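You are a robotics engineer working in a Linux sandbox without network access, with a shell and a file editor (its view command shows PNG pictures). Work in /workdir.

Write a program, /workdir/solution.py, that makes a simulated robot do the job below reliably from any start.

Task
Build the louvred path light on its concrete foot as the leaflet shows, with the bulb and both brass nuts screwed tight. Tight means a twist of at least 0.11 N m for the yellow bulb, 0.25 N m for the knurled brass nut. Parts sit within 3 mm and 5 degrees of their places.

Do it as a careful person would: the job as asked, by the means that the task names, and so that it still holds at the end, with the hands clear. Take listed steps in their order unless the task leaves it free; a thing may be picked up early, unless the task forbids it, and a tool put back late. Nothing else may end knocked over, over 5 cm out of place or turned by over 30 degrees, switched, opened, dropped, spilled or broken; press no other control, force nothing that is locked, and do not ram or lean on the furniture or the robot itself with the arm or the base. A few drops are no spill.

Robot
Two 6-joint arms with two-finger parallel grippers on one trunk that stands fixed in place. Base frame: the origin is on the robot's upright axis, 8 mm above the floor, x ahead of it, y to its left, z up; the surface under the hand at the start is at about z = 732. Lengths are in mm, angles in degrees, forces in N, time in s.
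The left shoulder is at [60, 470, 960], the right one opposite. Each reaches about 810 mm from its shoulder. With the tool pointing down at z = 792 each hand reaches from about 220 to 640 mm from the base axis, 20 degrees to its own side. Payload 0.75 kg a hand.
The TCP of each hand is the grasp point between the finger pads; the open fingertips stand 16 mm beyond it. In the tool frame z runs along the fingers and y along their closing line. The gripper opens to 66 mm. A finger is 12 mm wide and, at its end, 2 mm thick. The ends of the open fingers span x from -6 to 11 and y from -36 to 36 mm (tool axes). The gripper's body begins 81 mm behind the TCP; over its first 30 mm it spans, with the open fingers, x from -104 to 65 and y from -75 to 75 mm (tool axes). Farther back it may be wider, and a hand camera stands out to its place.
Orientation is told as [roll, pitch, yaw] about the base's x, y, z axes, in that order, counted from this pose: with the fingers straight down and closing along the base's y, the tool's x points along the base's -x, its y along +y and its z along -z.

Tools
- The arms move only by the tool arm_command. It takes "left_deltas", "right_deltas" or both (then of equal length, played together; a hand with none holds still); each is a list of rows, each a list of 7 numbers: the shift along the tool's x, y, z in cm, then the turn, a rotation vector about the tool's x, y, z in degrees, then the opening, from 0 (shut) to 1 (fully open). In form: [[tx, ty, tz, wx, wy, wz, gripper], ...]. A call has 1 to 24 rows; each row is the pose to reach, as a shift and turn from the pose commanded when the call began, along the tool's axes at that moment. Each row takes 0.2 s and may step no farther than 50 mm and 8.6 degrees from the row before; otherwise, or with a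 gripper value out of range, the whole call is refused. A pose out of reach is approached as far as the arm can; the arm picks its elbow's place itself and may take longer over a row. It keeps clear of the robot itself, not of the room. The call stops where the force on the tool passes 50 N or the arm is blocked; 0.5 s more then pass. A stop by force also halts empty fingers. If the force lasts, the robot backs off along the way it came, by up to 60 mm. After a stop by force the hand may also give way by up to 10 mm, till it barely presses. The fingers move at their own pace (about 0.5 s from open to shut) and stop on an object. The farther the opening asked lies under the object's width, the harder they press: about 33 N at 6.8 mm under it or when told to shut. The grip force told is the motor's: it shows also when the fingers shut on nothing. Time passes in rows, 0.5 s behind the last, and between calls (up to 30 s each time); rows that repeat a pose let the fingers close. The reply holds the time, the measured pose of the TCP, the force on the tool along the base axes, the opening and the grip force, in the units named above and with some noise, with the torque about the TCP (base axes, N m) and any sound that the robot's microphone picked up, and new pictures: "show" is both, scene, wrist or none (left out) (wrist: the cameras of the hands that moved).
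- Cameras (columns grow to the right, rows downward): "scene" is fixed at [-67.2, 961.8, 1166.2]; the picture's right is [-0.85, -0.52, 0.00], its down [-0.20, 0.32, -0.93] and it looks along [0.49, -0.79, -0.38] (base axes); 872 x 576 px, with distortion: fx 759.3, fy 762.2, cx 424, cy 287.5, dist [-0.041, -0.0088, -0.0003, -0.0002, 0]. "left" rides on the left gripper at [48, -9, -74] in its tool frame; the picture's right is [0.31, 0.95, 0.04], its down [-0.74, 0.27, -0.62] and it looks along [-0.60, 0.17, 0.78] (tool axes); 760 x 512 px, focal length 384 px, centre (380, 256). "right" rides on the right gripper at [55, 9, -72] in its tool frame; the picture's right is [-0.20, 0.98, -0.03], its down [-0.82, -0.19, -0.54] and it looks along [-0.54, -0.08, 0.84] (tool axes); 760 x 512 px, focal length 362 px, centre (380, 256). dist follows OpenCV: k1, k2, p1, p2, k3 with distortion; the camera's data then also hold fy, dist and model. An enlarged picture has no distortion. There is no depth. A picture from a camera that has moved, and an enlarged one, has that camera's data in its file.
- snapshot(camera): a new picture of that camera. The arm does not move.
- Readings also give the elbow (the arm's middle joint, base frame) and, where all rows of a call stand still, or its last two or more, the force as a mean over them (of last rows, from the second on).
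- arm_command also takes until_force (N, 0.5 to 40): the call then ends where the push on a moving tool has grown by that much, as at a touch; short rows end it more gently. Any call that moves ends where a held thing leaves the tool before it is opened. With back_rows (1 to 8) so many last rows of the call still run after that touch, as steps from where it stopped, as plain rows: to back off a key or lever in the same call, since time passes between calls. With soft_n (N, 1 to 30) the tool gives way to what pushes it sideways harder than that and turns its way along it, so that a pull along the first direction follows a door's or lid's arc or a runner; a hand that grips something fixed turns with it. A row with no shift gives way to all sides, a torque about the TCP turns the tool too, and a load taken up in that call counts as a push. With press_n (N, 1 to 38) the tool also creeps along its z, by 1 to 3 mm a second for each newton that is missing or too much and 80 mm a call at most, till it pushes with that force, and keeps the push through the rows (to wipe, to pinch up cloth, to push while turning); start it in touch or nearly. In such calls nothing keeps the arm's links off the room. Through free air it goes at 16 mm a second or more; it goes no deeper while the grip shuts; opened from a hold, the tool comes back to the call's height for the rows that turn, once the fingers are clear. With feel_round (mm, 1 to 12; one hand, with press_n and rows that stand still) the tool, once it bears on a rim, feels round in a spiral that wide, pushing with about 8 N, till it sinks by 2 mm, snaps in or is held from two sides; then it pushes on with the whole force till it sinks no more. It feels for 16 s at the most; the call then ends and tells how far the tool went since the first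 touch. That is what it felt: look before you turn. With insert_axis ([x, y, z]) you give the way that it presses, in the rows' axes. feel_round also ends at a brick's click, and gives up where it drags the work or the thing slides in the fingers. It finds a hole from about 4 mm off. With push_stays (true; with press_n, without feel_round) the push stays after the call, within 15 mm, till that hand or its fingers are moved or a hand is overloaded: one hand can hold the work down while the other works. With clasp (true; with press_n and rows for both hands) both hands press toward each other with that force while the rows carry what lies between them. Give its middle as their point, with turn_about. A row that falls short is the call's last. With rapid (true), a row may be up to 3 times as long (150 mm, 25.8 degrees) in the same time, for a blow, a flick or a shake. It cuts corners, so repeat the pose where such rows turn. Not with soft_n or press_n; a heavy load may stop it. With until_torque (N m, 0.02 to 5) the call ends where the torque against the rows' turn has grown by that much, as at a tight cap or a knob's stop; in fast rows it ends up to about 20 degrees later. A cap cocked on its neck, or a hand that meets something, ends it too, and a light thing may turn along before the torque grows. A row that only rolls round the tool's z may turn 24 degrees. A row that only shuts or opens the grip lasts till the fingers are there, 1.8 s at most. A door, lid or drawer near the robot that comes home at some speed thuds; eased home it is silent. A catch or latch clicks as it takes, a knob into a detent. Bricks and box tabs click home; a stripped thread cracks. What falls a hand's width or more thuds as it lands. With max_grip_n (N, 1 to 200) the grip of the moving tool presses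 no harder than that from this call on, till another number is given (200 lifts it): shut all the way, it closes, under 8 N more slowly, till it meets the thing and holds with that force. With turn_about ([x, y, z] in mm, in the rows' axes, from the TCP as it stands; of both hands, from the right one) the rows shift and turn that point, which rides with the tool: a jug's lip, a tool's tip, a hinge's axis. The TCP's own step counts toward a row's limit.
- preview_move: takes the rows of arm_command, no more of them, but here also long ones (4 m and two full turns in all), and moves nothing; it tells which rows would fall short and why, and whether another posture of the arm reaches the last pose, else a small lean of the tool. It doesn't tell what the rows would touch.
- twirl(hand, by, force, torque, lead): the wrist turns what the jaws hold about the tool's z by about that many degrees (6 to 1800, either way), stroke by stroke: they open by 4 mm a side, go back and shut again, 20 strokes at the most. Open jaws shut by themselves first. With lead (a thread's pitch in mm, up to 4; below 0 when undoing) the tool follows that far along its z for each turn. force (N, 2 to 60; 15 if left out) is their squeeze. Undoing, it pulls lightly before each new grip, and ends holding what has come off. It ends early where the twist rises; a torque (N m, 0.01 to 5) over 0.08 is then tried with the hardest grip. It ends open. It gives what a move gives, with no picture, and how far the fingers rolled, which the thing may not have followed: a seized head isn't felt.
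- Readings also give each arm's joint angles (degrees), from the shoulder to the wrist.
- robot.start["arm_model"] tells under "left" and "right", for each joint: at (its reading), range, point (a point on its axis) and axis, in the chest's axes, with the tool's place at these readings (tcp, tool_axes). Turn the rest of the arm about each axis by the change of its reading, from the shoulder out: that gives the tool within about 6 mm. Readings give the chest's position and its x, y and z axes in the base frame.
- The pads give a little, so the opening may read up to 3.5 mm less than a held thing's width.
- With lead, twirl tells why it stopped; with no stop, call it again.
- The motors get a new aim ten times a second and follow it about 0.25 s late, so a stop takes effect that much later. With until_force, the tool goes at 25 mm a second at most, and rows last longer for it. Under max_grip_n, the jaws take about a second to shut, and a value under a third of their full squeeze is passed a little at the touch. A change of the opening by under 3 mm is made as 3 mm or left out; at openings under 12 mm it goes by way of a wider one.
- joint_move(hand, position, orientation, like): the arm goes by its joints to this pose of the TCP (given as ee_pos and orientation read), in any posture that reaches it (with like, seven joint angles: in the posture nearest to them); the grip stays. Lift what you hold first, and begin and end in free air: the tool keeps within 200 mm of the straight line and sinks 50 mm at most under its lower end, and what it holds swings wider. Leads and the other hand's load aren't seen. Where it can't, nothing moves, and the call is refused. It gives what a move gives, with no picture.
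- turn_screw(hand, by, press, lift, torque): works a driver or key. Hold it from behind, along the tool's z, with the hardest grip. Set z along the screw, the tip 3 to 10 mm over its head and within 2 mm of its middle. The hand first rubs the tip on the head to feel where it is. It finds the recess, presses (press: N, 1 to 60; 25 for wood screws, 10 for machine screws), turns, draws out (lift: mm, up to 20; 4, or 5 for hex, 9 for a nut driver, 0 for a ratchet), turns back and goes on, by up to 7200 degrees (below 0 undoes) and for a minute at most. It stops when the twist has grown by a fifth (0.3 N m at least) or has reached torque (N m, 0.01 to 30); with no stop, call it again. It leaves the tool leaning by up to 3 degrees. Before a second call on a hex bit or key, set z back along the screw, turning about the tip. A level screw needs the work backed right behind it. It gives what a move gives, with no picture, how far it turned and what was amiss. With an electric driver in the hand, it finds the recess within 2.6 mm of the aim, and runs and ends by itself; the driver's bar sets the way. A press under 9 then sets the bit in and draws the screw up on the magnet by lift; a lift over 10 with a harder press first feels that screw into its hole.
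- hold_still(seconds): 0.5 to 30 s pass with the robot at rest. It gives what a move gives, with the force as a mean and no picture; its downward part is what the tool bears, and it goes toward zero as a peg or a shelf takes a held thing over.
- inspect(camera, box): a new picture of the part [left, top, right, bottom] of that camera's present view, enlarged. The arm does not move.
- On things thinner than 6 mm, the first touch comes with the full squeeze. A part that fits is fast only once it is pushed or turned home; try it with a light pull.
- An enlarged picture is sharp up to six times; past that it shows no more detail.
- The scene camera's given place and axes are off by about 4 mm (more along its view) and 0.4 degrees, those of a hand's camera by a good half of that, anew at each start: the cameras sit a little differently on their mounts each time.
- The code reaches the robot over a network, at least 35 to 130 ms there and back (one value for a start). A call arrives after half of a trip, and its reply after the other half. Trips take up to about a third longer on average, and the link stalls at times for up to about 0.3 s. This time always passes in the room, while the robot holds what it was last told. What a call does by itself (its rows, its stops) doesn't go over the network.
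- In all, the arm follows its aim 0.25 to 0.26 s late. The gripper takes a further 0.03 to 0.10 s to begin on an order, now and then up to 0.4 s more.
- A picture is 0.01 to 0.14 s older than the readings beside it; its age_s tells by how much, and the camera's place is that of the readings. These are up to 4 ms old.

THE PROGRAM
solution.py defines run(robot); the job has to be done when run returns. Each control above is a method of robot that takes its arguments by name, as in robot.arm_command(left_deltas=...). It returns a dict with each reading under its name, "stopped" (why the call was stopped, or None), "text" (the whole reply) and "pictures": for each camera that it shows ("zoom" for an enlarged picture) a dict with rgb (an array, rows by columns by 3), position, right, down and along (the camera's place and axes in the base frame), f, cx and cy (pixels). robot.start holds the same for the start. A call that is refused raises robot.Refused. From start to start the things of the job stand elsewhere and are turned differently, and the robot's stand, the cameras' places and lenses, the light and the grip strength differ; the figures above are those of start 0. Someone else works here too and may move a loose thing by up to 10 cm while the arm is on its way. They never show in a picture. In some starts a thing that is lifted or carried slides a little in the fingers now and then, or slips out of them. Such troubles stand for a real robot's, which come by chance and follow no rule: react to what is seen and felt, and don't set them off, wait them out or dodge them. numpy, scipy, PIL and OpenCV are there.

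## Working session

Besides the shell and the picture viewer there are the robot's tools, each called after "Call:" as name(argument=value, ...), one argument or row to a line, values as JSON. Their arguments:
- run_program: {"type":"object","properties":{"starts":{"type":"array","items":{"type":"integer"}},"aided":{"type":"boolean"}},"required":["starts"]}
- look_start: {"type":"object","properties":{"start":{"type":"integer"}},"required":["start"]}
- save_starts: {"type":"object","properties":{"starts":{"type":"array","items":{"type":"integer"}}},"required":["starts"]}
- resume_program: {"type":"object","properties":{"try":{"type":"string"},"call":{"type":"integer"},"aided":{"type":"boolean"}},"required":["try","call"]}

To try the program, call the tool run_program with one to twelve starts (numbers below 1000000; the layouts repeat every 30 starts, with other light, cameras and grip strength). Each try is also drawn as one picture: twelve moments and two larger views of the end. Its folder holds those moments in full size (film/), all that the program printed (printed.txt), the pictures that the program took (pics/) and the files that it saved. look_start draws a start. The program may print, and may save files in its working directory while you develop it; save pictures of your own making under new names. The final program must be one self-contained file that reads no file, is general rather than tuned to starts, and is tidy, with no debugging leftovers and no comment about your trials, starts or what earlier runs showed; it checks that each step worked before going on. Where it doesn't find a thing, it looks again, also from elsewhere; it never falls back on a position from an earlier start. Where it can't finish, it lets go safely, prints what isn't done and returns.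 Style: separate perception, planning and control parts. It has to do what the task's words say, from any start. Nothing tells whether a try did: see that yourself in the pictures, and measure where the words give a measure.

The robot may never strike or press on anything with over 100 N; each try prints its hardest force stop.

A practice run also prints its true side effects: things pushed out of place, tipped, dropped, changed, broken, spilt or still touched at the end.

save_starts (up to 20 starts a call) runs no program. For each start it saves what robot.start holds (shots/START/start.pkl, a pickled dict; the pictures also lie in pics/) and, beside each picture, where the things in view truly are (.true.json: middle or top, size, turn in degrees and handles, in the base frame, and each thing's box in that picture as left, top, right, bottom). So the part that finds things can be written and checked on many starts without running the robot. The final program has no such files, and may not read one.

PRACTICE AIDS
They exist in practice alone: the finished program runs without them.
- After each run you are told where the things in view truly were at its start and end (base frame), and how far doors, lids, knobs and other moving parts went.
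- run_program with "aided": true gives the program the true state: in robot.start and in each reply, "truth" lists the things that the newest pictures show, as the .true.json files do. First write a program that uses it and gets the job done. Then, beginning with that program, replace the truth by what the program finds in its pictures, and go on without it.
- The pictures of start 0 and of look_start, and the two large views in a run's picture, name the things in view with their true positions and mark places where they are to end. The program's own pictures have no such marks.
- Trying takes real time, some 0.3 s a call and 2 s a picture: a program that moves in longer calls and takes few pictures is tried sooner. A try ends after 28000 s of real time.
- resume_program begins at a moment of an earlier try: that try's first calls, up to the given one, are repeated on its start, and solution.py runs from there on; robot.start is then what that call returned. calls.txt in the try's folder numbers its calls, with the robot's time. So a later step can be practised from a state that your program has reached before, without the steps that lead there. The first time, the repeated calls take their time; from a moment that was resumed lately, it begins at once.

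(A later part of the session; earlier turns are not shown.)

```bash
cd /workdir && cat src/g_control.py src/i_job.py
```

```text
# =====================================================================================
# Control
# =====================================================================================


class Trouble(Exception):
    """A step did not go as planned."""


def fault_of(reply):
    return reply["stopped"] or ("out of reach" in reply["text"] and "the arm fell short")


FRICTION = np.array([0.15, 0.40, 0.45, 0.08, 0.15, 0.15])  # how far each joint trails its command
FRICTION_PER_LOAD = np.array([0.0, 0.10, 0.0, 0.3, 0.3, 0.0])  # and how much farther per N m
SAG_PER_LOAD = np.array([0.0, 0.175, 0.09, 0.75, 0.4, 0.0])
REVERSAL = np.array([0.05, 0.12, 0.12, 0.12, 0.12, 0.12])  # the change of aim over which the lead builds up
MOST_BIAS = np.array([10.0] * 3 + [2.0] * 3)


class Arm:
    """Drives one arm along true joint paths, making up for its friction and sag."""

    def __init__(self, robot, hand):
        self.robot, self.hand = robot, hand
        self.take(robot.start)
        self.lens = robot.start["pictures"][hand]
        self.settle(forward(hand, self.readings), self.readings, sure=False)
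        self.model = ArmModel(hand, inverse(self.command) @ told_camera(self.lens))
        self.opening = FULL_OPENING
        self.held = self.load = self.grip = None  # the part in the fingers, the same in the tool frame, its grip

    def take(self, reply):
        self.reply = reply
        [say('  !!', l[:150]) for l in reply['text'].split('\n') if DBG['calls'] and not l.startswith(('left', 'right', 'chest', 'clock', 'pic', 'truth'))]  #D
        self.readings = read_joints(reply, self.hand)
        self.width = float(reply[self.hand + "_width"])

    def settle(self, command, aim, sure):
        """Starts afresh from a commanded pose; after a stop that is known only roughly."""
        self.command, self.aim, self.sure = command, aim, sure
        self.lead, self.bias = np.zeros(6), np.zeros(6)

    @property
    def joints(self):
        return self.model.true_joints(self.readings)

    @property
    def tool(self):
        return self.model.tool(self.joints)

    @property
    def twisting(self):
        """The torque (N m) with which the wrist turns clockwise, its own friction included."""
        return -float(np.dot(self.reply[self.hand + "_wrist_torque"], self.command[:3, 2]))

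    def jump(self, readings):
        """Goes to these joint readings by the robot's own move, after which the command is known."""
        pose = forward(self.hand, readings - SAG_PER_LOAD * gravity_torques(self.hand, readings))
        angles = Rotation.from_matrix((pose @ FINGERS_DOWN)[:3, :3]).as_euler("xyz", degrees=True)
        self.take(self.robot.joint_move(hand=self.hand, position=pose[:3, 3].tolist(), orientation=angles.tolist()))
        self.settle(pose, readings, sure=True)

    def rows(self, path):
        """Rows of arm_command for a list of true joint angles."""
        rows, start = [], inverse(self.command)
        for joints in path:
            aim = self.model.readings_for(joints)
            load = gravity_torques(self.hand, aim)
            self.aim, self.lead = aim, np.clip(self.lead + (aim - self.aim) / REVERSAL, -1, 1)
            self.command = forward(self.hand, aim + (FRICTION + FRICTION_PER_LOAD * np.abs(load)) * self.lead
                                   - SAG_PER_LOAD * load)
            step = start @ self.command
            rows.append([*(step[:3, 3] / 10).tolist(), *rotation_vector(step).tolist(), self.opening / FULL_OPENING])
        return rows

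    def follow(self, path, **options):
        if not np.isfinite(path).all():
            raise Trouble("a pose is out of reach")
        for first in range(0, len(path), 24):
            rows = self.rows(path[first:first + 24])
            try:
                self.take(self.robot.arm_command(**{self.hand + "_deltas": rows}, **options))
                fault = fault_of(self.reply)
            except self.robot.Refused as refusal:
                fault = str(refusal)
            if fault:
                self.settle(forward(self.hand, self.readings), self.readings, sure=False)
                raise Trouble(fault)

    @property
    def aimed_joints(self):
        return self.model.true_joints(self.aim)

    def travel(self, corners):
        """Moves briskly through free air."""
        if not self.sure:
            self.jump(self.readings)
        path = [self.aimed_joints]
        for corner in corners:
            if np.abs(corner - path[-1]).max() > 0.01:
                path += joint_path(self.hand, path[-1], corner, 40, 14) + [corner]
        self.bias = np.zeros(6)
        self.follow(path[1:], rapid=True)

    def step(self, goal, gain=0.55, focus=FINGERTIP, **options):
        """One straight move, aimed off by what the last ones missed; returns how far the focus fell short."""
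        place = shift(apply(goal, focus))
        aimed = place @ twist(self.bias) @ inverse(place) @ goal
        self.follow(straight_path(self.model, self.model.tool(self.aimed_joints), aimed, 8.0, 4.0), **options)
        miss = apply(goal, focus) - apply(self.tool, focus)
        self.bias += np.r_[gain * miss, 0.4 * np.max(gain) * rotation_vector(goal @ inverse(self.tool))]
        self.bias = np.clip(self.bias, -MOST_BIAS, MOST_BIAS)
        return miss

    def roll(self, angle, step, **options):
        """Turns the wrist clockwise."""
        angles = np.linspace(0, angle, int(np.ceil(angle / step)) + 1)[1:, None]
        self.follow(list(self.aimed_joints + angles * JOINT_SIGN[self.hand] * np.eye(6)[5]), **options)

    def set_opening(self, opening, **options):
        self.opening = float(np.clip(opening, 0, FULL_OPENING))
        self.follow([self.model.true_joints(self.aim)], **options)

    def foresee(self, joints, opening):
        """A blank view as the camera would have it in that posture."""
        camera = forward(self.hand, self.model.readings_for(joints)) @ self.model.bracket
        place = dict(zip(("right", "down", "along", "position"), camera[:3].T))
        return View({**self.lens, **place}, self.model, opening)

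    def picture(self, target=None, radius=None):
        """The camera's view, enlarged about a ball of that radius if one is given."""
        if target is None:
            picture = self.robot.snapshot(camera=self.hand)["pictures"][self.hand]
        else:
            local = apply(inverse(self.model.camera(self.readings)), target)
            full = np.array([self.lens["cx"], self.lens["cy"]], float)
            share = np.clip(self.lens["f"] * radius * norm(local) / local[2] ** 2 / full[1], 0.2, 1)
            middle = np.clip(full + self.lens["f"] * local[:2] / local[2], share * full, (2 - share) * full)
            box = np.rint([*(middle - share * full), *(middle + share * full)]).astype(int)
            picture = self.robot.inspect(camera=self.hand, box=box.tolist())["pictures"]["zoom"]
        return View(picture, self.model, self.width)
# =====================================================================================
# The job
# =====================================================================================

WORKER = "left"   # the hand that mounts; the other one hands things on by way of the board
PATIENCE = 9      # setbacks that one step of the leaflet may take

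# Postures from which the hands' cameras see the whole bench from many sides, with every joint varied.
SURVEY = {
    "left": [(-22, -20, 121, 27, 68, 103), (0, 7, 105, 31, 52, 59), (16, -9, 126, -24, 19, 31),
             (8, -5, 116, -15, 93, -8), (2, -25, 121, 10, 86, -10), (-1, 23, 86, 46, 88, -27),
             (3, 3, 109, -25, 48, -45), (-5, 31, 54, -14, 116, -101), (-6, -18, 125, -25, 54, -113),
             (27, -23, 127, -28, 65, -90), (-2, 5, 97, 15, 54, -134), (30, 13, 95, 27, 59, -95),
             (52, 28, 66, 9, 106, 49), (64, -5, 114, -24, 51, 125), (43, 37, 46, -16, 88, 116),
             (36, 26, 69, -15, 71, 49)],
    "right": [(44, 29, 58, 0, 68, 130), (52, 8, 102, 24, 50, 26), (43, 7, 107, -10, 21, 14),
              (68, 37, 51, -14, 108, -19), (21, 37, 61, 48, 90, -16), (41, 38, 48, 6, 69, -74),
              (48, 35, 52, -12, 74, -103), (37, 9, 102, -31, 52, -100), (50, -24, 135, -24, 56, -2),
              (24, -7, 122, 33, 51, -56), (7, -22, 131, 23, 57, -76), (8, -24, 126, 11, 75, -82),
              (11, 11, 94, 22, 54, -141), (1, 38, 48, 14, 115, -119), (9, 27, 68, 4, 105, 139),
              (20, 0, 100, 0, 70, 30)],
}


def survey(robot, arms):
    """Takes both arms through the survey's postures; returns their views."""
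    views = []
    for goals in np.array([SURVEY[hand] for hand in HANDS], float).swapaxes(0, 1):
        moves = list(zip(arms.values(), goals))
        count = max(len(joint_path(arm.hand, arm.aimed_joints, goal, 55, 18)) for arm, goal in moves)
        rows = {arm.hand + "_deltas": arm.rows(joint_path(arm.hand, arm.aimed_joints, goal, 55, 18, count) + [goal] * 2)
                for arm, goal in moves}
        reply = robot.arm_command(**rows, rapid=True, show="wrist")
        for arm, goal in moves:
            arm.take(reply)
            views.append(View(reply["pictures"][arm.hand], arm.model, arm.width))
            DBG.setdefault('log', []).append(dict(h=arm.hand, r={k: v for k, v in reply.items() if k not in ('pictures', 'text')}, pic=reply['pictures'][arm.hand]))  #D
            if fault_of(reply):
                arm.jump(arm.readings)
    dump_survey()  #D
    return views


def first_look(robot, arms):
    """Calibrates the arms, and finds the bench and the parts."""
    for arm in arms.values():
        arm.jump(np.array(SURVEY[arm.hand][0], float))
    views = survey(robot, arms)
    height, room = calibrate({hand: arm.model for hand, arm in arms.items()}, views)
    for arm in arms.values():
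        arm.aim = arm.readings
    scene = Scene(Bench(views, height, room, 1.025), [])
    for shape in (HOOD, RING, FOOT):
        scene.parts += find_parts(views, scene, shape, KIT[shape], growth=0.03)
    scene = Scene(Bench(views, height, room, float(np.median([part.scale for part in scene.parts] or 1.025))), [])
    take_stock(views, scene)
    return scene


class Job:
    """Follows the leaflet, checks each step, and starts a step afresh from what it sees when that goes wrong."""

    def __init__(self, robot, arms, scene):
        self.robot, self.arms, self.scene = robot, arms, scene
        self.worker = arms[WORKER]
        self.models = {hand: arm.model for hand, arm in arms.items()}
        self.hands = Handling(arms, scene)
        self.to_do = leaflet_seats()
        self.foot_ready, self.stale, self.wants_rest = False, False, False
        self.tried = []  # the picks of this step so far

    def build(self):
        while self.to_do:
            mark(self)  #D
            seat, setbacks = self.to_do[0], 0
            self.tried = []
            while seat in self.to_do:
                try:
                    self.advance(seat)
                except Trouble as trouble:
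                    say('TROUBLE', trouble)  #D
                    self.stale |= isinstance(trouble, Lost)
                    setbacks += 1
                    if setbacks > PATIENCE or len(self.tried) > 2 * PATIENCE:
                        raise

    def advance(self, seat):
        """Does the next thing that this seat calls for."""
        carrier = next((arm for arm in self.arms.values() if arm.held), None)
        placed = next((part for part, where in self.scene.mounted.items() if where == seat), None)
        if carrier:
            self.deliver(carrier, seat)
        elif self.stale:
            self.look_again(seat)
        elif not self.foot_ready:
            self.prepare_foot()
        elif placed is None:
            self.take_one([part for part in self.scene.loose() if part.shape is seat.shape], seat)
        else:
            self.finish(placed, seat)

    def look_again(self, seat):
        for arm in self.arms.values():
            self.hands.park(arm)
        for arm in self.arms.values():
            self.hands.move(arm, np.array(SURVEY[arm.hand][0], float), FULL_OPENING)
        take_stock(survey(self.robot, self.arms), self.scene, seat)
        self.stale = self.foot_ready = False

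    def prepare_foot(self):
        """Slides a foot that stands tilted or far off to where the hand can turn things on it."""
        scene = self.scene
        if not any(part.shape is FOOT for part in scene.parts):
            raise Lost("the foot is not to be seen")
        scene.station, in_the_way = plan_station(scene, WORKER)
        say('station', (scene.station - scene.foot.pose)[:3, 3], [part.shape.name for part in in_the_way])  #D
        if in_the_way:
            self.take_one(in_the_way, None)
        elif norm((scene.station - scene.foot.pose)[:3, 3]) > 1:
            self.hands.slide_foot(self.worker, scene.station)
        else:
            self.hands.locate_foot(self.worker)
            self.foot_ready = True

    def itinerary(self, part, seat):
        return Itinerary(self.scene, self.models, WORKER, part, seat)

    def take_one(self, parts, seat):
        """Picks up the handiest of these parts or, if all are hemmed in, one of their neighbours."""
        if not parts:
            raise Lost(f"no {seat.shape.name} is to be seen")
        options = []
        for part in sorted(parts, key=lambda part: norm(part.centre - self.scene.foot.centre)):
            options.append((*self.itinerary(part, seat).first_leg(self.tried), part))
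            if np.isfinite(options[-1][0]):
                break
        cost, pick, direct, part = options[-1]
        for neighbour in self.scene.loose() if pick is None else ():
            if neighbour not in parts and min(neighbour.distance(other.skin).min() for other in parts) < 45:
                options.append((*self.itinerary(neighbour, None).first_leg(self.tried), neighbour))
                cost, pick, direct, part = min(options, key=lambda option: option[0])
        say('take', part.shape.name, part.centre, cost, pick and pick.hand, direct)  #D
        if pick is None:
            raise Lost(f"the {part.shape.name} cannot be grasped")
        self.tried.append(pick)
        self.wants_rest = not direct
        self.hands.pick(part, pick)

    def deliver(self, arm, seat):
        """Brings the held part to its seat or, if it is to be grasped anew, to a resting place."""
        part = arm.held
        self.hands.check_grip(arm)
        itinerary = self.itinerary(part, seat if part.shape is seat.shape and self.foot_ready else None)
        grasps = [(arm.grip, inverse(arm.load.pose))]
        mount = None if self.wants_rest else itinerary.straight(None, itinerary.at_seat(grasps))[2]
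        if mount:
            self.wants_rest = not self.hands.mount(arm, seat, mount)
            if self.wants_rest:
                self.foot_ready = False
                raise Trouble(f"the {part.shape.name} did not go onto its seat")
        else:
            self.hands.put(arm, itinerary.by_rest(arm.hand, None, grasps)[2] or self.tried[-1])

    def finish(self, part, seat):
        """Tightens a part that screws, and checks that it sits where it should."""
        if seat.shape in THREADS:
            self.hands.screw(self.worker, part, seat)
            self.hands.locate_foot(self.worker)
        if not self.hands.check_seat(self.worker, part, seat, seat.height):
            raise Trouble(f"the {part.shape.name} does not sit right")
        self.to_do.remove(seat)

    def withdraw(self):
        """Sets down what is still held and takes the hands clear."""
        for arm in self.arms.values():
            try:
                self.wants_rest = True
                if arm.held:
                    self.deliver(arm, self.to_do[0])
                self.hands.park(arm)
            except Trouble as trouble:
                print(f"The {arm.hand} hand stays where it is: {trouble}.")


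def run(robot):
    robot = Counted(robot)  #D
    if RESUME: return resumed(robot)  #D
    arms = {hand: Arm(robot, hand) for hand in HANDS}
    work(Job(robot, arms, first_look(robot, arms)))


def work(job):
    try:
        job.build()
        print("The path light is built; the bulb and both nuts are tight.")
    except Trouble as trouble:
        print(f"Stopped because {trouble}. Not done: {', '.join(seat.shape.name for seat in job.to_do)}.")
    job.withdraw()
```

```bash
cd /workdir && cat src/h_handling.py
```

```text
PARKED = np.array([0.0, -10.0, 100.0, 0.0, 80.0, 0.0])
LIGHT_GRIP = 13.0
WRIST_FRICTION = 0.05
RESTING = (6, 6, 0.7, 1.5, 1.5, 8)     # how far a resting part may be from where it is thought (shifts, turns)
ON_SEAT = (0.8, 0.8, 4, 3, 3, 1)
IN_FINGERS = (3, 0.5, 3, 1.5, 5, 3)   # the same for a held part, in the tool's axes


class Lost(Trouble):
    """A part is not where it was thought to be."""


class Handling:
    """Takes parts up and sets them down, looking before each touch."""

    def __init__(self, arms, scene):
        self.arms, self.scene = arms, scene

    def space(self, arm, opening=0.0):
        return Space(arm.model, self.scene.bench, self.scene.points(arm.held), max(arm.width, opening), arm.load)

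    def move(self, arm, joints, opening=None):
        corners = self.space(arm, opening or 0).route(arm.aimed_joints, joints)
        if corners is None:
            raise Trouble("there is no free way")
        arm.opening = opening or arm.opening
        arm.travel(corners)

    def park(self, arm):
        if np.abs(arm.aimed_joints - PARKED).max() > 3:
            self.move(arm, PARKED)

    def go(self, arm, tool, opening=None):
        self.park(next(other for other in self.arms.values() if other is not arm))
        self.move(arm, arm.model.solve(tool), opening)

    def look_at(self, arm, part, spread=RESTING):
        """Brings a resting part's pose up to date; returns the motion from the old pose to the new."""
        here = [arm.picture(part.centre, part.size + 12)] if self.can_see(arm, part, arm.joints, arm.width) else []
        for view in itertools.islice(itertools.chain(here, self.views_of(arm, part)), 2):
            seen, backing = track(part, view, self.scene.screens(part), spread)
            say('  look', part.shape.name, seen.centre - part.centre, angle_between(seen.axis, part.axis), backing, snap(view, [seen]))  #D
            if backing > CONVINCING[part.shape.name]:
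                motion, part.pose = seen.pose @ inverse(part.pose), seen.pose
                return motion
        raise Lost(f"the {part.shape.name} is not where it was")

    def look_at_load(self, arm, margin=12.0):
        """Brings the held part's pose in the fingers up to date; returns the view."""
        self.check_grip(arm)
        view = arm.picture(apply(arm.tool, arm.load.centre), arm.load.size + margin)
        arm.held.pose = view.tool @ arm.load.pose
        seen, backing = track(arm.held, view, self.scene.screens(arm.held), IN_FINGERS, view.tool[:3, :3])
        now = seen.at(inverse(view.tool) @ seen.pose)
        say('  load', seen.shape.name, now.centre - arm.load.centre, rotation_vector(now.pose @ inverse(arm.load.pose)), backing, snap(view, [seen, self.scene.foot]))  #D
        if backing > CONVINCING[seen.shape.name]:
            arm.load = now
        return view

    @staticmethod
    def close_in(arm, goal, way, focus=FINGERTIP):
        """Goes to the goal from the direction of the way, in ever shorter steps."""
        for distance in (22, 12, 7, 3, 0):
            miss = arm.step(shift(unit(way) * distance) @ goal, focus=focus)
        say('  closed in', miss @ goal[:3, :3])  #D
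        return miss

    def grasp(self, part, hold):
        """Closes the fingers on a part."""
        arm = self.arms[hold.hand]
        self.go(arm, hold.before, hold.opening)
        tool = self.look_at(arm, part) @ hold.tool
        if norm((tool - hold.tool)[:3, 3]) > 5:
            raise Trouble(f"the {part.shape.name} has moved")
        self.close_in(arm, tool, -tool[:3, 2])
        arm.set_opening(FULL_OPENING if hold.grip.spreads else 0)
        say('  grasped', state(arm))  #D
        if abs(arm.width - part.scale * hold.grip.width) > 4:
            self.let_go(arm, hold.opening, hold.before)
            raise Lost(f"the fingers missed the {part.shape.name}")
        return arm, tool

    def pick(self, part, hold):
        arm, tool = self.grasp(part, hold)
        arm.held, arm.load, arm.grip = part, part.at(inverse(tool) @ part.pose), hold.grip
        arm.step(raised(tool, 8), gain=0)
        arm.step(raised(tool, LIFT), gain=0)
        self.look_at_load(arm)

    def check_grip(self, arm):
        """Opens a hand whose load has slipped out."""
        if abs(arm.width - arm.load.scale * arm.grip.width) > max(6, 0.2 * arm.grip.width):
            name, arm.held, arm.load = arm.load.shape.name, None, None
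            raise Lost(f"the {name} slipped out")

    @staticmethod
    def let_go(arm, opening, retreat):
        arm.set_opening(opening, max_grip_n=200)
        arm.held = arm.load = None
        start = arm.tool
        for distance in (4, 12):
            arm.step(blend(start, retreat, distance / norm((retreat - start)[:3, 3])), gain=0.3)
        arm.step(retreat)

    def put(self, arm, hold):
        """Sets the held part down on the bench."""
        part = arm.held
        self.go(arm, hold.before)
        arm.load = part.at(inverse(hold.tool) @ hold.pose)
        self.look_at_load(arm)
        tool = hold.pose @ inverse(arm.load.pose)
        self.close_in(arm, tool, UP)
        arm.step(raised(tool, -3), gain=0)
        part.pose = hold.pose
        self.let_go(arm, hold.opening, raised(tool, LIFT))
        self.look_at(arm, part)

    def slide_foot(self, arm, station):
        """Draws the foot over the board by its socket, bearing some of its weight."""
        foot, hold = self.scene.foot, plan_slide(self.scene, arm.model, station)
        if hold is None:
            raise Lost("the foot cannot be grasped")
        _, tool = self.grasp(foot, hold)
        grasp, start = inverse(foot.pose) @ tool, foot.pose
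        length = norm((station - start)[:3, 3])
        for gone in np.linspace(0, length, int(length / 10) + 2):
            level = blend(start, station, min(gone / min(length, 25), 1))
            level[:2, 3] = blend(start, station, gone / length)[:2, 3]
            arm.bias[2] = 10
            arm.step(level @ grasp)
        arm.bias = np.zeros(6)
        arm.step(arm.tool, gain=0)
        foot.pose = shift(np.r_[(arm.tool - station @ grasp)[:2, 3], 0]) @ station
        self.let_go(arm, hold.opening, arm.tool @ shift(-APPROACH * UP))
        self.look_at(arm, foot)

    def mount(self, arm, seat, hold):
        """Brings the held part over its guide, lowers it and lets go; if it catches, lifts it again and gives False."""
        part, foot = arm.held, self.scene.foot
        self.go(arm, hold.before)
        arm.load = planned = part.at(inverse(hold.tool) @ hold.pose)
        top, end = foot.local(apply(hold.before, arm.load.pose[:3, 3]))[2], foot.local(hold.pose[:3, 3])[2]

        def lower(height, gain=0.55):
            miss = arm.step(seat.pose(foot, height) @ inverse(arm.load.pose), gain, arm.load.pose[:3, 3])
            say('   at', round(height, 1), miss, arm.reply[arm.hand + '_contact_force'][2])  #D
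            return height - miss @ foot.axis / foot.scale

        view = self.look_at_load(arm, 60)
        say('  lamp', *[f'{p.shape.name}:{agreement(p, [view], self.scene.screens(p)):.2f}/{len(visible_contour(p, view, self.scene.screens(p))[0])}' for p in [foot, *self.scene.mounted] if p.shape.has_twins or p.shape is JAR])  #D
        if norm(arm.load.skin - planned.skin).max() > 4:
            raise Trouble(f"the {part.shape.name} slid in the fingers")
        for height in [*np.arange(top - 8, seat.entry + 16, -15), seat.entry + 13, seat.entry + 8]:
            lower(height)
        self.look_at_load(arm)
        for height in [seat.entry + 4, seat.entry + 1, *np.arange(seat.entry - 2, end + 1, -3)[:3],
                       *np.arange(seat.entry - 18, end + 4, -14), end - 1]:
            reached = lower(height, np.array([0.45, 0.45, 0.25]))
            if reached > height + 6:
                break
        say('  reached', reached, end)  #D
        if reached > end + 4:
            arm.step(raised(arm.tool, 5), gain=0)
            arm.step(hold.before)
            return False
        self.scene.mounted[part] = seat
        part.pose = seat.pose(foot, reached if part.shape in THREADS else seat.height)
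        self.let_go(arm, hold.opening, shift((hold.before - hold.tool)[:3, 3]) @ arm.tool)
        return True

    def check_seat(self, arm, part, seat, height):
        """Whether a mounted part is seen at that height of its seat; one that is off its guide counts as loose."""
        foot = self.scene.foot
        part.pose = seat.pose(foot, height)
        del self.scene.mounted[part]
        self.look_at(arm, part, ON_SEAT)
        offset = apply(inverse(seat.pose(foot, height)), part.pose[:3, 3])
        say('  seat', part.shape.name, offset, angle_between(part.axis, foot.axis))  #D
        if norm(offset[:2]) > 4.5:
            raise Trouble(f"the {part.shape.name} is beside its seat")
        self.scene.mounted[part] = seat
        return offset[2] < 2.8 and angle_between(part.axis, foot.axis) < 4.5

    def views_of(self, arm, part):
        """Yields close views of a part from one side after another."""
        self.park(next(other for other in self.arms.values() if other is not arm))
        slants, bearings = lattice([42, 20, 58], [-60, 60, 0, -120, 120, 180]).T
        directions = (turn("z", heading(SHOULDER[arm.hand] - part.centre) + bearings) @ turn("y", slants))[:, :3, 2]
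        for joints in self.space(arm, FULL_OPENING).viewpoints(part.centre, 160 + part.size, directions):
            if joints is not None and self.can_see(arm, part, joints, FULL_OPENING):
                self.move(arm, joints, FULL_OPENING)
                yield arm.picture(part.centre, part.size + 12)

    def can_see(self, arm, part, joints, opening):
        screens = [] if part.shape is FOOT else self.scene.screens(part)
        return visible_share(part, arm.foresee(joints, opening), screens) > 0.45

    def locate_foot(self, arm):
        """Brings the pose of the foot, and of all that is mounted on it, up to date."""
        scene, foot = self.scene, self.scene.foot
        views, others = list(itertools.islice(self.views_of(arm, foot), 2)), scene.screens(foot)
        seen = fit_outline(foot, views, (8, 5, 3, 2), others, (*RESTING, 1e-5))
        seen = fit_outline(find_spin(seen, views, others), views, (2, 1, 0.6, 0.6), others, (*RESTING, 1e-5))
        say('  foot', seen.centre - foot.centre, rotation_vector(seen.pose @ inverse(foot.pose)), support(seen, views, others), support(seen, views, others, twins_only=True), [snap(v, [seen, *others]) for v in views])  #D
        for part in scene.mounted:
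            part.pose = seen.pose @ inverse(foot.pose) @ part.pose
        foot.pose = seen.pose

    def screw(self, arm, part, seat):
        """Runs a part down its thread with a light grip, stroke by stroke, and then tightens it."""
        foot, (_, tight) = self.scene.foot, THREADS[part.shape]
        self.check_seat(arm, part, seat, foot.local(part.pose[:3, 3])[2])
        middle = seat.pose(foot, seat.height + 2.5)
        opening = GRIPS[part.shape][0].opening(part.scale, 3)
        stroke = plan_stroke(Space(arm.model, self.scene.bench, self.scene.points(part), opening), part.at(seat.pose(foot)))
        if len(stroke) < 5:
            raise Trouble(f"there is no room to turn the {part.shape.name}")
        self.go(arm, raised(middle @ stroke[0], APPROACH), opening)
        self.close_in(arm, middle @ stroke[0], UP)
        arm.settle(arm.command, arm.model.readings_for(arm.model.solve(raised(arm.tool, -1.5))), arm.sure)
        start, sweep = arm.aimed_joints, STROKE_STEP * (len(stroke) - 1)
        try:
            self.run_down(arm, start, sweep, opening)
            self.tighten(arm, start, sweep, opening, tight)
        finally:
            self.let_go(arm, opening, raised(arm.tool, LIFT))
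            part.pose = seat.pose(foot)

    @staticmethod
    def regrip(arm, start, opening, force):
        arm.set_opening(opening, max_grip_n=200)
        arm.follow(joint_path(arm.hand, arm.aimed_joints, start, swing=22), rapid=True)
        arm.set_opening(0, max_grip_n=force)

    def run_down(self, arm, start, sweep, opening):
        """Turns until the twist rises."""
        for n in range(int(3000 / sweep)):
            self.regrip(arm, start, opening, LIGHT_GRIP)
            try:
                arm.roll(sweep, 9.0, until_torque=0.12)
            except Trouble:
                return
            say('   stroke', n, arm.twisting, (arm.tool - arm.model.tool(start))[:3, 3], arm.width)  #D
            if arm.twisting > 0.15:
                return
        raise Trouble("the thread does not take")

    def tighten(self, arm, start, sweep, opening, tight):
        """Turns on by small steps with the full grip until the twist is well above what counts as tight."""
        arm.set_opening(0, max_grip_n=200)
        twists = [0.0] * 8
        for _ in range(50):
            if abs(arm.aimed_joints[5] - start[5]) > sweep:
                self.regrip(arm, start, opening, 200)
            arm.roll(1.5 if twists[-1] > 0.12 else 3.0, 3.0)
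            twists.append(arm.twisting - WRIST_FRICTION)
            earlier, lately = np.mean(twists[-8:-4]), np.mean(twists[-4:])
            if twists[-1] > tight + 0.15 or tight + 0.04 < lately < earlier + 0.015:
                say('  tight', *twists[8:])  #D
                return
        say('  not tight', *twists[8:])  #D
        raise Trouble("the thread does not come tight")
```

```bash
cd /workdir && cat src/f_grasps.py src/e_paths.py
```

```text
# =====================================================================================
# Planning: grasps, transfers and screwing strokes
# =====================================================================================

APPROACH = 45.0   # the fingers come in straight over this distance
LIFT = 30.0       # and a part leaves and meets the bench straight over this one
HOVER = 22.0      # a part is lined up this far above its guide
LEAST_GAP = 1.2
STROKE_STEP = 5.0
WORK_REACH = 430.0  # the distance from the shoulder at which a hand is most nimble


@dataclass(frozen=True)
class Grip:
    """Where the fingers meet a part, and how far the tool may swing from its axis about their closing line."""
    height: float
    width: float
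    depth: float
    swings: tuple
    offset: float = 0.0
    lean: float = 0.0
    spreads: bool = False
    cost: float = 0.0

    def pose(self, scale, swing, ahead=2.5):
        return (shift([0, scale * self.offset, scale * self.height]) @ turn("x", self.lean) @ turn("y", swing)
                @ FINGERS_DOWN @ shift([-ahead, 0, -self.depth]))

    def opening(self, scale, margin):
        """The opening that leaves each finger that far off the part."""
        return min(scale * self.width + (-2 if self.spreads else 2) * margin, FULL_OPENING)


GRIPS = {
    FOOT: [Grip(52.0, 26.5, 12.0, (0, 60))],
    TUBE: [Grip(19.0, 15.0, 14.0, (0, 90)), Grip(14.1, 28.2, 14.0, (0, 0), lean=90.0, cost=1.0)],
    NUT: [Grip(8.5, 21.4, 13.0, (0, 90)), Grip(7.5, 15.0, 14.0, (0, 0), lean=90.0, cost=1.0)],
    BULB: [Grip(GLOBE_HEIGHT, 2 * GLOBE_RADIUS, 9.0, (0, 140))],
    JAR: [Grip(60.0, 53.2, 10.0, (0, 100)), Grip(28.0, 53.2, 10.0, (110, 180), cost=0.3)],
    HOOD: [Grip(34.5, 17.0, 13.0, (0, 60))],
    # A louvre's skirt is too slanted to pinch: hook under its rim where that stands free, or spread in its hole.
    RING: [Grip(8.4, 39.0, 12.0, (0, 40), offset=side * 46.5, lean=side * -20.0) for side in (-1, 1)]
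    + [Grip(13.0, 46.2, 12.0, (0, 20), spreads=True, cost=0.8)],
}


def symmetries(part):
    """The motions that leave a part as it was."""
    if part.shape.has_twins:
        return turn("z", [0, 180])
    spins = turn("z", np.arange(0, 360, 15))
    if part.shape not in (TUBE, NUT):
        return spins
    return np.vstack([spins, shift(UP * part.scale * part.shape.height) @ turn("x", 180) @ spins])


def grasps_of(part):
    """Pairs of a grip and the tool's pose in the part's frame."""
    spins = np.arange(0, 180, 10) if part.shape.has_twins else [0]
    return [(grip, turn("z", spin) @ grip.pose(part.scale, swing)) for grip in GRIPS[part.shape] for spin in spins
            for swing in range(-170, 181, 10) if grip.swings[0] <= abs(swing) <= grip.swings[1]]


def posture_cost(model, tools):
    tilt = angle_between(tools[..., :3, 2], -UP)
    costs, fair = np.full(tilt.shape, np.inf), tilt < 66
    joints = model.solve(tools[fair])
    costs[fair] = strain(joints) + np.nan_to_num(joints[:, 5] / 300) ** 2 + (tilt[fair] / 65) ** 3
    return costs


def gap_cost(gap):
    return np.inf if gap < LEAST_GAP else 0.12 * max(4.5 - gap, 0) ** 2


@dataclass
class Hold:
    """A hand at a part: where part and tool are, the free pose before it, and the opening on the way."""
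    hand: str
    grip: Grip
    pose: np.ndarray
    tool: np.ndarray
    before: np.ndarray
    opening: float
    cost: float


class Holds:
    """The ways for one arm to hold a part, by pose and grasp. Each is checked for room when first wanted.

    The ways lead from each pose to the free pose before it; without them the tool comes along its fingers.
    """

    def __init__(self, space, part, grasps, poses, ways=None, extra=0.0):
        self.space, self.part, self.grasps, self.poses, self.ways = space, part, grasps, np.array(poses), ways
        self.local = symmetries(part) @ np.array([pose for _, pose in grasps])[:, None]
        own = [grip.cost + gap_cost(1 + gripper_distance(apply(inverse(pose), part.scale * part.shape.skin),
                                                         grip.opening(part.scale, 5))) for grip, pose in grasps]
        self.options = np.array([posture_cost(space.model, pose @ self.local) for pose in self.poses])
        self.options += np.reshape(extra, (-1, 1, 1)) + np.reshape(own, (-1, 1)) / 2
        self.costs = self.options.min(2)
        self.checked = {}

    def confirm(self, place, grasp):
        """The cheapest hold, if it was checked before; else checks it, which may raise its cost, and gives None."""
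        key = place, grasp, self.options[place, grasp].argmin()
        if key in self.checked:
            return self.checked[key]
        grip, tool = self.grasps[grasp][0], self.poses[place] @ self.local[key[1:]]
        way = -APPROACH * tool[:3, 2] if self.ways is None else self.ways[place]
        tools = shift(np.linspace(0, way, int(norm(way) / 14) + 2)) @ tool
        gap, opening = -np.inf, None
        for margin in (5.5, 3.2):
            trial = replace(self.space, opening=grip.opening(self.part.scale, margin))
            room = min(trial.way_gap(tools), margin)
            gap, opening = (room, trial.opening) if room > gap else (gap, opening)
            if not -2 < room < 3.2:
                break
        self.options[key] += gap_cost(gap)
        self.costs[place, grasp] = self.options[place, grasp].min()
        self.checked[key] = Hold(self.space.model.hand, grip, self.poses[place], tool, tools[-1], opening,
                                 self.options[key])
        return None


def cheapest(costs):
    return np.unravel_index(costs.argmin(), costs.shape)


def settled(part):
    """The part's pose, spun (where that changes nothing) so that one closing line of its grasps is level."""
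    if part.shape.has_twins or abs(part.axis[2]) > 0.95:
        return part.pose
    return pose_along(part.axis, part.pose[:3, 3], UP)


def resting_poses(scene, part):
    """Poses in which the part can be set down on free patches of the board, with a cost for tight ones."""
    bench, radius, length = scene.bench, part.scale * part.shape.radius, part.scale * part.shape.height
    spots = apply(bench.board, lattice(np.arange(-120, 121, 12), np.arange(-300, 301, 12), [0]))
    lane = np.linspace(scene.foot.pose[:3, 3], scene.station[:3, 3], 10)[:, None] + 20 * UP
    points = np.vstack([scene.points(part), *(lane + 35 * circle(12)), *(lane + 72 * circle(40))])
    room = cKDTree(points[points[:, 2] > bench.top + 2, :2]).query(spots[:, :2])[0] - radius
    room = np.minimum(room, 1.5 * (bench.inset(spots) - min(radius, 22)))
    chosen = []
    for i in np.argsort(-room):
        if room[i] > 7 and all(norm(spots[i] - spots[j]) > 45 for j in chosen):
            chosen.append(i)
    standing = [] if part.shape is BULB else turn("z", np.arange(0, 180, 20) if part.shape.has_twins else [0])
    lying = [] if part.shape.has_twins else (turn("z", np.arange(0, 180 if part.shape in (TUBE, NUT) else 360, 45))
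                                             @ shift([length / 2, 0, radius]) @ turn("y", -90))
    options = [(shift(spots[i]) @ pose, cost + 8 / (room[i] - reach)) for i in chosen
               for poses, cost, reach in ((standing, 0, 0), (lying, 1, max(length / 2 - radius, 0)))
               for pose in poses if room[i] - reach > 7]
    return [pose for pose, _ in options], np.array([cost for _, cost in options])


def seat_holds(space, scene, part, seat, grasps):
    """The holds in which a part can be let go at its seat; one that slides down its guide may be let go higher."""
    foot, heights = scene.foot, [seat.height]
    if seat.shape is TUBE:
        heights = np.arange(seat.height, ROD_TOP - 14, 12.0)
    elif seat.shape is RING:
        heights = seat.entry - np.array([8.0, 6.5, 5.0])
    elif seat.shape in THREADS:
        heights = [seat.height + THREADS[seat.shape][0] - 1]
    start = HOVER + (SOCKET_TOP + BULB.height - 20 if seat.shape is JAR else seat.entry)
    return Holds(space, part, grasps, [seat.pose(foot, height) for height in heights],
                 [foot.scale * (start - height) * foot.axis for height in heights],
                 np.subtract(heights, heights[0]) / 30)


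class Itinerary:
    """Plans a part's way to its seat: straight there, or by way of a resting place where it is grasped anew."""

    DETOUR = 1.2
    UNPROVEN = 12.0

    def __init__(self, scene, models, worker, part, seat):
        self.scene, self.worker, self.part, self.seat = scene, worker, part, seat
        self.spaces = {hand: Space(model, scene.bench, scene.points(part)) for hand, model in models.items()}
        self.grasps = grasps_of(part)

    def at_seat(self, grasps):
        return seat_holds(self.spaces[self.worker], self.scene, self.part, self.seat, grasps)

    @cached_property
    def mounts(self):
        return self.at_seat(self.grasps)

    @cached_property
    def rests(self):
        return resting_poses(self.scene, self.part)

    @cached_property
    def regrasps(self):
        return Holds(self.spaces[self.worker], self.part, self.grasps, self.rests[0])

    @staticmethod
    def straight(picks, mounts):
        """The cheapest pick (if any is wanted) and mount with one grasp, as (cost, pick, mount)."""
        for _ in range(3000):
            costs = mounts.costs + (picks.costs if picks else 0)
            place, grasp = cheapest(costs)
            if not np.isfinite(costs[place, grasp]):
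                break
            pick = picks.confirm(0, grasp) if picks else True
            if pick and (mount := mounts.confirm(place, grasp)):
                return costs[place, grasp], pick, mount
        return np.inf, None, None

    def by_rest(self, hand, picks, grasps):
        """The cheapest pick (if any is wanted) and rest, counting the way on from there, as (cost, pick, rest)."""
        poses, tightness = self.rests
        if not poses:
            return np.inf, None, None
        puts = Holds(self.spaces[hand], self.part, grasps, poses, [UP * LIFT] * len(poses), tightness)
        rough = self.UNPROVEN + np.abs(norm(puts.poses[:, :2, 3] - SHOULDER[self.worker][:2]) - 450) / 60
        for _ in range(4000):
            onward = self.regrasps.costs + (self.mounts.costs.min(0) if self.seat else 0)
            costs = puts.costs + (picks.costs if picks else 0) + np.minimum(onward.min(1), rough)[:, None]
            place, grasp = cheapest(costs)
            if not np.isfinite(costs[place, grasp]):
                break
            pick, again = picks.confirm(0, grasp) if picks else True, onward[place].argmin()
            if not (pick and (put := puts.confirm(place, grasp))):
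                continue
            if onward[place, again] > rough[place] or self.regrasps.confirm(place, again) and (
                    not self.seat or self.mounts.confirm(self.mounts.costs[:, again].argmin(), again)):
                return costs[place, grasp] + self.DETOUR, pick, put
        return np.inf, None, None

    def first_leg(self, shunned=()):
        """The pick to begin with and whether it leads straight to the seat; None if the part cannot be grasped."""
        picks = {hand: Holds(space, self.part, self.grasps, [settled(self.part)]) for hand, space in self.spaces.items()}
        for failed in shunned:
            holds = picks[failed.hand]
            tools = (holds.poses[0] @ holds.local)[..., :3, :3]
            holds.options += 1.5 * np.exp(4 * ((tools * failed.tool[:3, :3]).sum((-1, -2)) - 3))
            holds.costs = holds.options.min(2)
        legs = [(*self.straight(picks[self.worker], self.mounts), True)] if self.seat else []
        if not legs or legs[0][0] > 3.0:
            legs += [(*self.by_rest(hand, holds, self.grasps), False) for hand, holds in picks.items()
                     if np.isfinite(holds.costs).any()]
        cost, pick, _, direct = min(legs, key=lambda leg: leg[0], default=(np.inf, None, None, False))
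        return cost, pick, direct


def distance_from_way(points, start, ends):
    """The least level distance of some points from the straight way to each end."""
    offsets, ways = points[:, :2] - start[:2], ends[:, :2] - start[:2]
    shares = np.clip(ways @ offsets.T / (norm(ways)[:, None] ** 2 + 1e-6), 0, 1)
    return norm(offsets - shares[..., None] * ways[:, None]).min(1)


def plan_station(scene, hand):
    """Where on the board the hand can work on the foot from straight above, and the parts that lie in the way."""
    bench, foot = scene.bench, scene.foot
    start, radius = foot.pose[:3, 3], foot.scale * FOOT.radius
    spots = apply(bench.board, lattice(np.arange(-90, 91, 10), np.arange(-100, 261, 10), [0]))
    if foot.axis[2] > 0.999 and bench.inset(start) > 35:
        spots = np.vstack([start, spots])
    length = norm(spots - start)
    reach = norm((spots - SHOULDER[hand])[:, :2]) - WORK_REACH
    costs = (reach / 55) ** 2 + np.maximum(reach - 75, 0) / 4 + length / 200 + (length > 0) * (99 if scene.mounted else 1)
    loose, blocks = scene.loose(), []
    for part in loose + bench.fixtures:
        now = distance_from_way(part.skin, start, start[None])[0]
        blocks.append(distance_from_way(part.skin, start, spots) < min(radius + 7, now - 0.5))
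        room = cKDTree(part.skin[:, :2]).query(spots[:, :2])[0] - radius
        costs += np.where(blocks[-1], 2.5, 1.5 * np.clip(1 - room / 35, 0, 1)) if part in loose else 99 * blocks[-1]
    best = costs.argmin()
    return pose_along(UP, spots[best], foot.pose[:3, 0]), [part for part, block in zip(loose, blocks) if block[best]]


def plan_slide(scene, model, station):
    """The hold on the foot's socket with which it can be slid to the station, or None."""
    foot, grip = scene.foot, GRIPS[FOOT][0]
    opening = grip.opening(foot.scale, 5)
    local = np.vstack(symmetries(foot) @ np.array([pose for _, pose in grasps_of(foot)])[:, None])
    costs = posture_cost(model, foot.pose @ local) + posture_cost(model, station @ local)
    space, holds = Space(model, scene.bench, scene.points(foot), opening), []
    for i in np.flatnonzero(np.isfinite(costs)):
        approach = local[i] @ shift(np.linspace(0, -APPROACH * UP, 4))
        approach = np.vstack([approach, raised(approach[-1], 30)[None], raised(approach[-1], 60)[None]])
        gap = min(gripper_distance(apply(inverse(tool), foot.scale * FOOT.skin), opening) for tool in approach)
        cost = costs[i] + gap_cost(gap)
        if cost < min((hold.cost for hold in holds), default=np.inf):
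            way = [blend(foot.pose, station, t) @ local[i] for t in np.linspace(0, 1, 12)]
            if space.way_gap([*way, *foot.pose @ approach[:4], *station @ approach[:4]]) > 4:
                holds.append(Hold(model.hand, grip, foot.pose, way[0], foot.pose @ approach[3], opening, cost))
    return holds[-1] if holds else None


def plan_stroke(space, part):
    """The tool's poses (in the part's frame) for a long clockwise stroke about the part's axis."""
    local = turn("z", np.arange(360, -360, -STROKE_STEP)) @ GRIPS[part.shape][0].pose(part.scale, 0, 0)
    joints = space.model.solve(part.pose @ local)
    fair = np.tile([abs(posture[5]) < 145 and space.arm_gap(posture) > 2.5 for posture in np.split(joints, 2)[0]], 2)
    runs, count = ndimage.label(fair)
    strokes = [np.flatnonzero(runs == n + 1) for n in range(count)]
    return local[max(strokes, key=lambda run: len(run) - np.abs(joints[run, 5]).max() / 90, default=[])]
# =====================================================================================
# Planning: free paths and viewpoints
# =====================================================================================

JOINT_RANGE = np.array([[-110, -40, 30, -100, 12, -168], [110, 66, 158, 100, 121, 168]], float)
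FINGER_FACES = [np.unique(ConvexHull(piece).equations.round(6), axis=0) for piece in FINGER_PIECES]
BODY_CORNERS = np.vstack([lattice(*box.T) for box in BODY_BOXES])
STAND = np.vstack([lattice([80, 120, 158], np.arange(-600, 600, 8), [790, 850])]
                  + [SHOULDER[hand] + radius * circle(24) + UP * z
                     for hand in HANDS for radius, z in ((90, -80), (55, -30), (55, 30))])
TRAVEL_GAP = 18.0
TRAVEL_HEIGHT = 125.0  # above the board, so that the fingers also clear things that have been moved


def strain(joints):
    """How awkward a posture is: about 0 in mid-range, 1 at a limit, infinite beyond it."""
    spare = np.nan_to_num(np.minimum(joints - JOINT_RANGE[0], JOINT_RANGE[1] - joints), nan=-1.0)
    return np.where((spare > 0).all(-1), np.exp(-np.abs(spare) / 14).sum(-1), np.inf)


def gripper_distance(points, opening):
    """Distance (rather less than more) of points in the tool frame from the gripper."""
    folded = np.column_stack([points[:, 0], np.abs(points[:, 1]) - opening / 2, points[:, 2], np.ones(len(points))])
    folded = folded[(np.abs(folded[:, :3] - [0, 12, -32]) < [70, 55, 90]).all(1)]
    gaps = [(faces @ folded.T).max(0) for faces in FINGER_FACES]
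    gaps += [np.maximum(low - points, points - high).T.max(0) for low, high in BODY_BOXES]
    return np.concatenate(gaps).min(initial=40.0)


def joint_path(hand, start, goal, stride=50.0, swing=16.0, least=1):
    """Steps from one set of joint angles to another, none longer than the stride or wider than the swing."""
    for count in itertools.count(least):
        path = np.linspace(start, goal, count + 1)
        poses = forward(hand, path)
        steps = inverse(poses[:-1]) @ poses[1:]
        if norm(steps[:, :3, 3]).max() <= stride and norm(rotation_vector(steps)).max() <= swing:
            return list(path[1:])


def straight_path(model, start, goal, stride, swing=6.0):
    """Joint angles along the straight way between two poses of the tool."""
    step = inverse(start) @ goal
    count = int(max(norm(step[:3, 3]) / stride, norm(rotation_vector(step)) / swing)) + 1
    return list(model.solve(np.array([blend(start, goal, (i + 1) / count) for i in range(count)])))


@dataclass
class Space:
    """The room that one arm has among some points, with its opening and its load (posed in the tool frame)."""
    model: ArmModel
    bench: Bench
    points: np.ndarray
    opening: float = FULL_OPENING
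    load: Part = None

    def gap(self, tool):
        """The least distance of the gripper and its load from anything."""
        near = apply(inverse(tool), self.points[norm(self.points - apply(tool, [0, 0, -60])) < 210])
        finger = np.vstack(FINGER_PIECES) + [0, self.opening / 2, 0]
        outline, gaps = [finger, finger * [1, -1, 1], BODY_CORNERS], [gripper_distance(near, self.opening)]
        if self.load:
            outline.append(self.load.skin[::3])
            gaps.append(self.load.distance(near[norm(near - self.load.centre) < self.load.size + 40]).min(initial=40.0))
        outline = apply(tool, np.vstack(outline))
        return min(*gaps, (outline[:, 2] - self.bench.ground(outline)).min())

    def arm_gap(self, joints):
        told = forward(self.model.hand, joints - self.model.errors[:6])
        own = gripper_distance(apply(inverse(told), STAND), FULL_OPENING) - 10
        _, elbow, wrist, tool = self.model.stand() @ np.array(link_poses(self.model.hand, joints))
        offsets = self.points[self.points[:, 2] > min(wrist[2, 3], elbow[2, 3]) - 90] - elbow[:3, 3]
        aside = offsets - np.clip(offsets @ elbow[:3, 0], 0, FOREARM)[:, None] * elbow[:3, 0]
        return min(own, self.gap(tool), (norm(aside) - FOREARM_RADIUS).min(initial=40.0))

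    def way_gap(self, tools):
        """The least gap over some poses of the tool; minus infinity if one is out of reach."""
        postures, least = self.model.solve(np.asarray(tools)), np.inf
        if not np.isfinite(strain(postures)).all():
            return -np.inf
        for joints in postures:
            least = min(least, self.arm_gap(joints))
            if least < 0:
                break
        return least

    def lifted(self, joints, height):
        """The posture with the tool that much higher: straight up where the arm reaches, else by the shoulder."""
        higher = self.model.solve(raised(self.model.tool(joints), height))
        if np.isfinite(strain(higher)):
            return higher
        reach = norm((forward(self.model.hand, joints)[:3, 3] - SHOULDER[self.model.hand])[:2])
        return joints - [0, np.degrees(height / reach), 0, 0, 0, 0]

    def is_free(self, start, goal, gap):
        return all(self.arm_gap(joints) > gap for joints in joint_path(self.model.hand, start, goal, 14, 8))

    def exits(self, joints, level):
        """Free ways from a posture up to a level: straight up, or first a little aside."""
        tool = self.model.tool(joints)
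        gap, rise = min(self.arm_gap(joints) - 1, TRAVEL_GAP / 3), max(level - tool[2, 3], 0)
        for aside in np.vstack([np.zeros(3), 20 * circle(8), 50 * circle(8)]):
            corner = self.model.solve(shift(aside) @ tool)
            if np.isfinite(strain(corner)) or not aside.any():
                top = self.lifted(corner, rise)
                if self.is_free(joints, corner, gap) and self.is_free(corner, top, gap):
                    return [corner, top]
        return None

    def route(self, start, goal):
        """Corners of a free way between two postures (up, across, down), or None."""
        places = np.array([self.model.tool(joints)[:3, 3] for joints in (start, goal)])
        lowest = self.bench.top + TRAVEL_HEIGHT + (self.load.size if self.load else 0)
        if norm(places[1, :2] - places[0, :2]) < 50 or places[:, 2].min() > lowest:
            gap = min(self.arm_gap(start) - 1, self.arm_gap(goal) - 1, TRAVEL_GAP)
            if self.is_free(start, goal, TRAVEL_GAP if np.abs(goal - start).max() > 12 else gap):
                return [goal]
            lowest = places[:, 2].min() + 20
        for level in lowest + np.arange(0, 260, 25):
            up, down = self.exits(start, level), self.exits(goal, level)
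            if up and down and self.is_free(up[-1], down[-1], TRAVEL_GAP):
                return [*up, *down[::-1], goal]
        return None

    def viewpoints(self, target, distance, directions):
        """Postures from which the camera sees the target ahead of the fingers, best first, for each direction."""
        mount = self.model.mount()
        sight = pose_along(mount[:3, :3] @ [0.0, -0.36, 1.0], mount[:3, 3]) @ shift([0, 0, distance])
        for direction in directions:
            tools = pose_along(-direction, target) @ turn("z", np.arange(0, 360, 15)) @ inverse(sight)
            postures = self.model.solve(tools)
            costs = strain(postures) + 0.5 * (1 + tools[:, 2, 2]) + np.abs(postures[:, 5]) / 600
            order = [i for i in np.argsort(costs) if np.isfinite(costs[i]) and tools[i, 2, 2] < -0.4]
            yield next((postures[i] for i in order if self.arm_gap(postures[i]) > TRAVEL_GAP), None)
```

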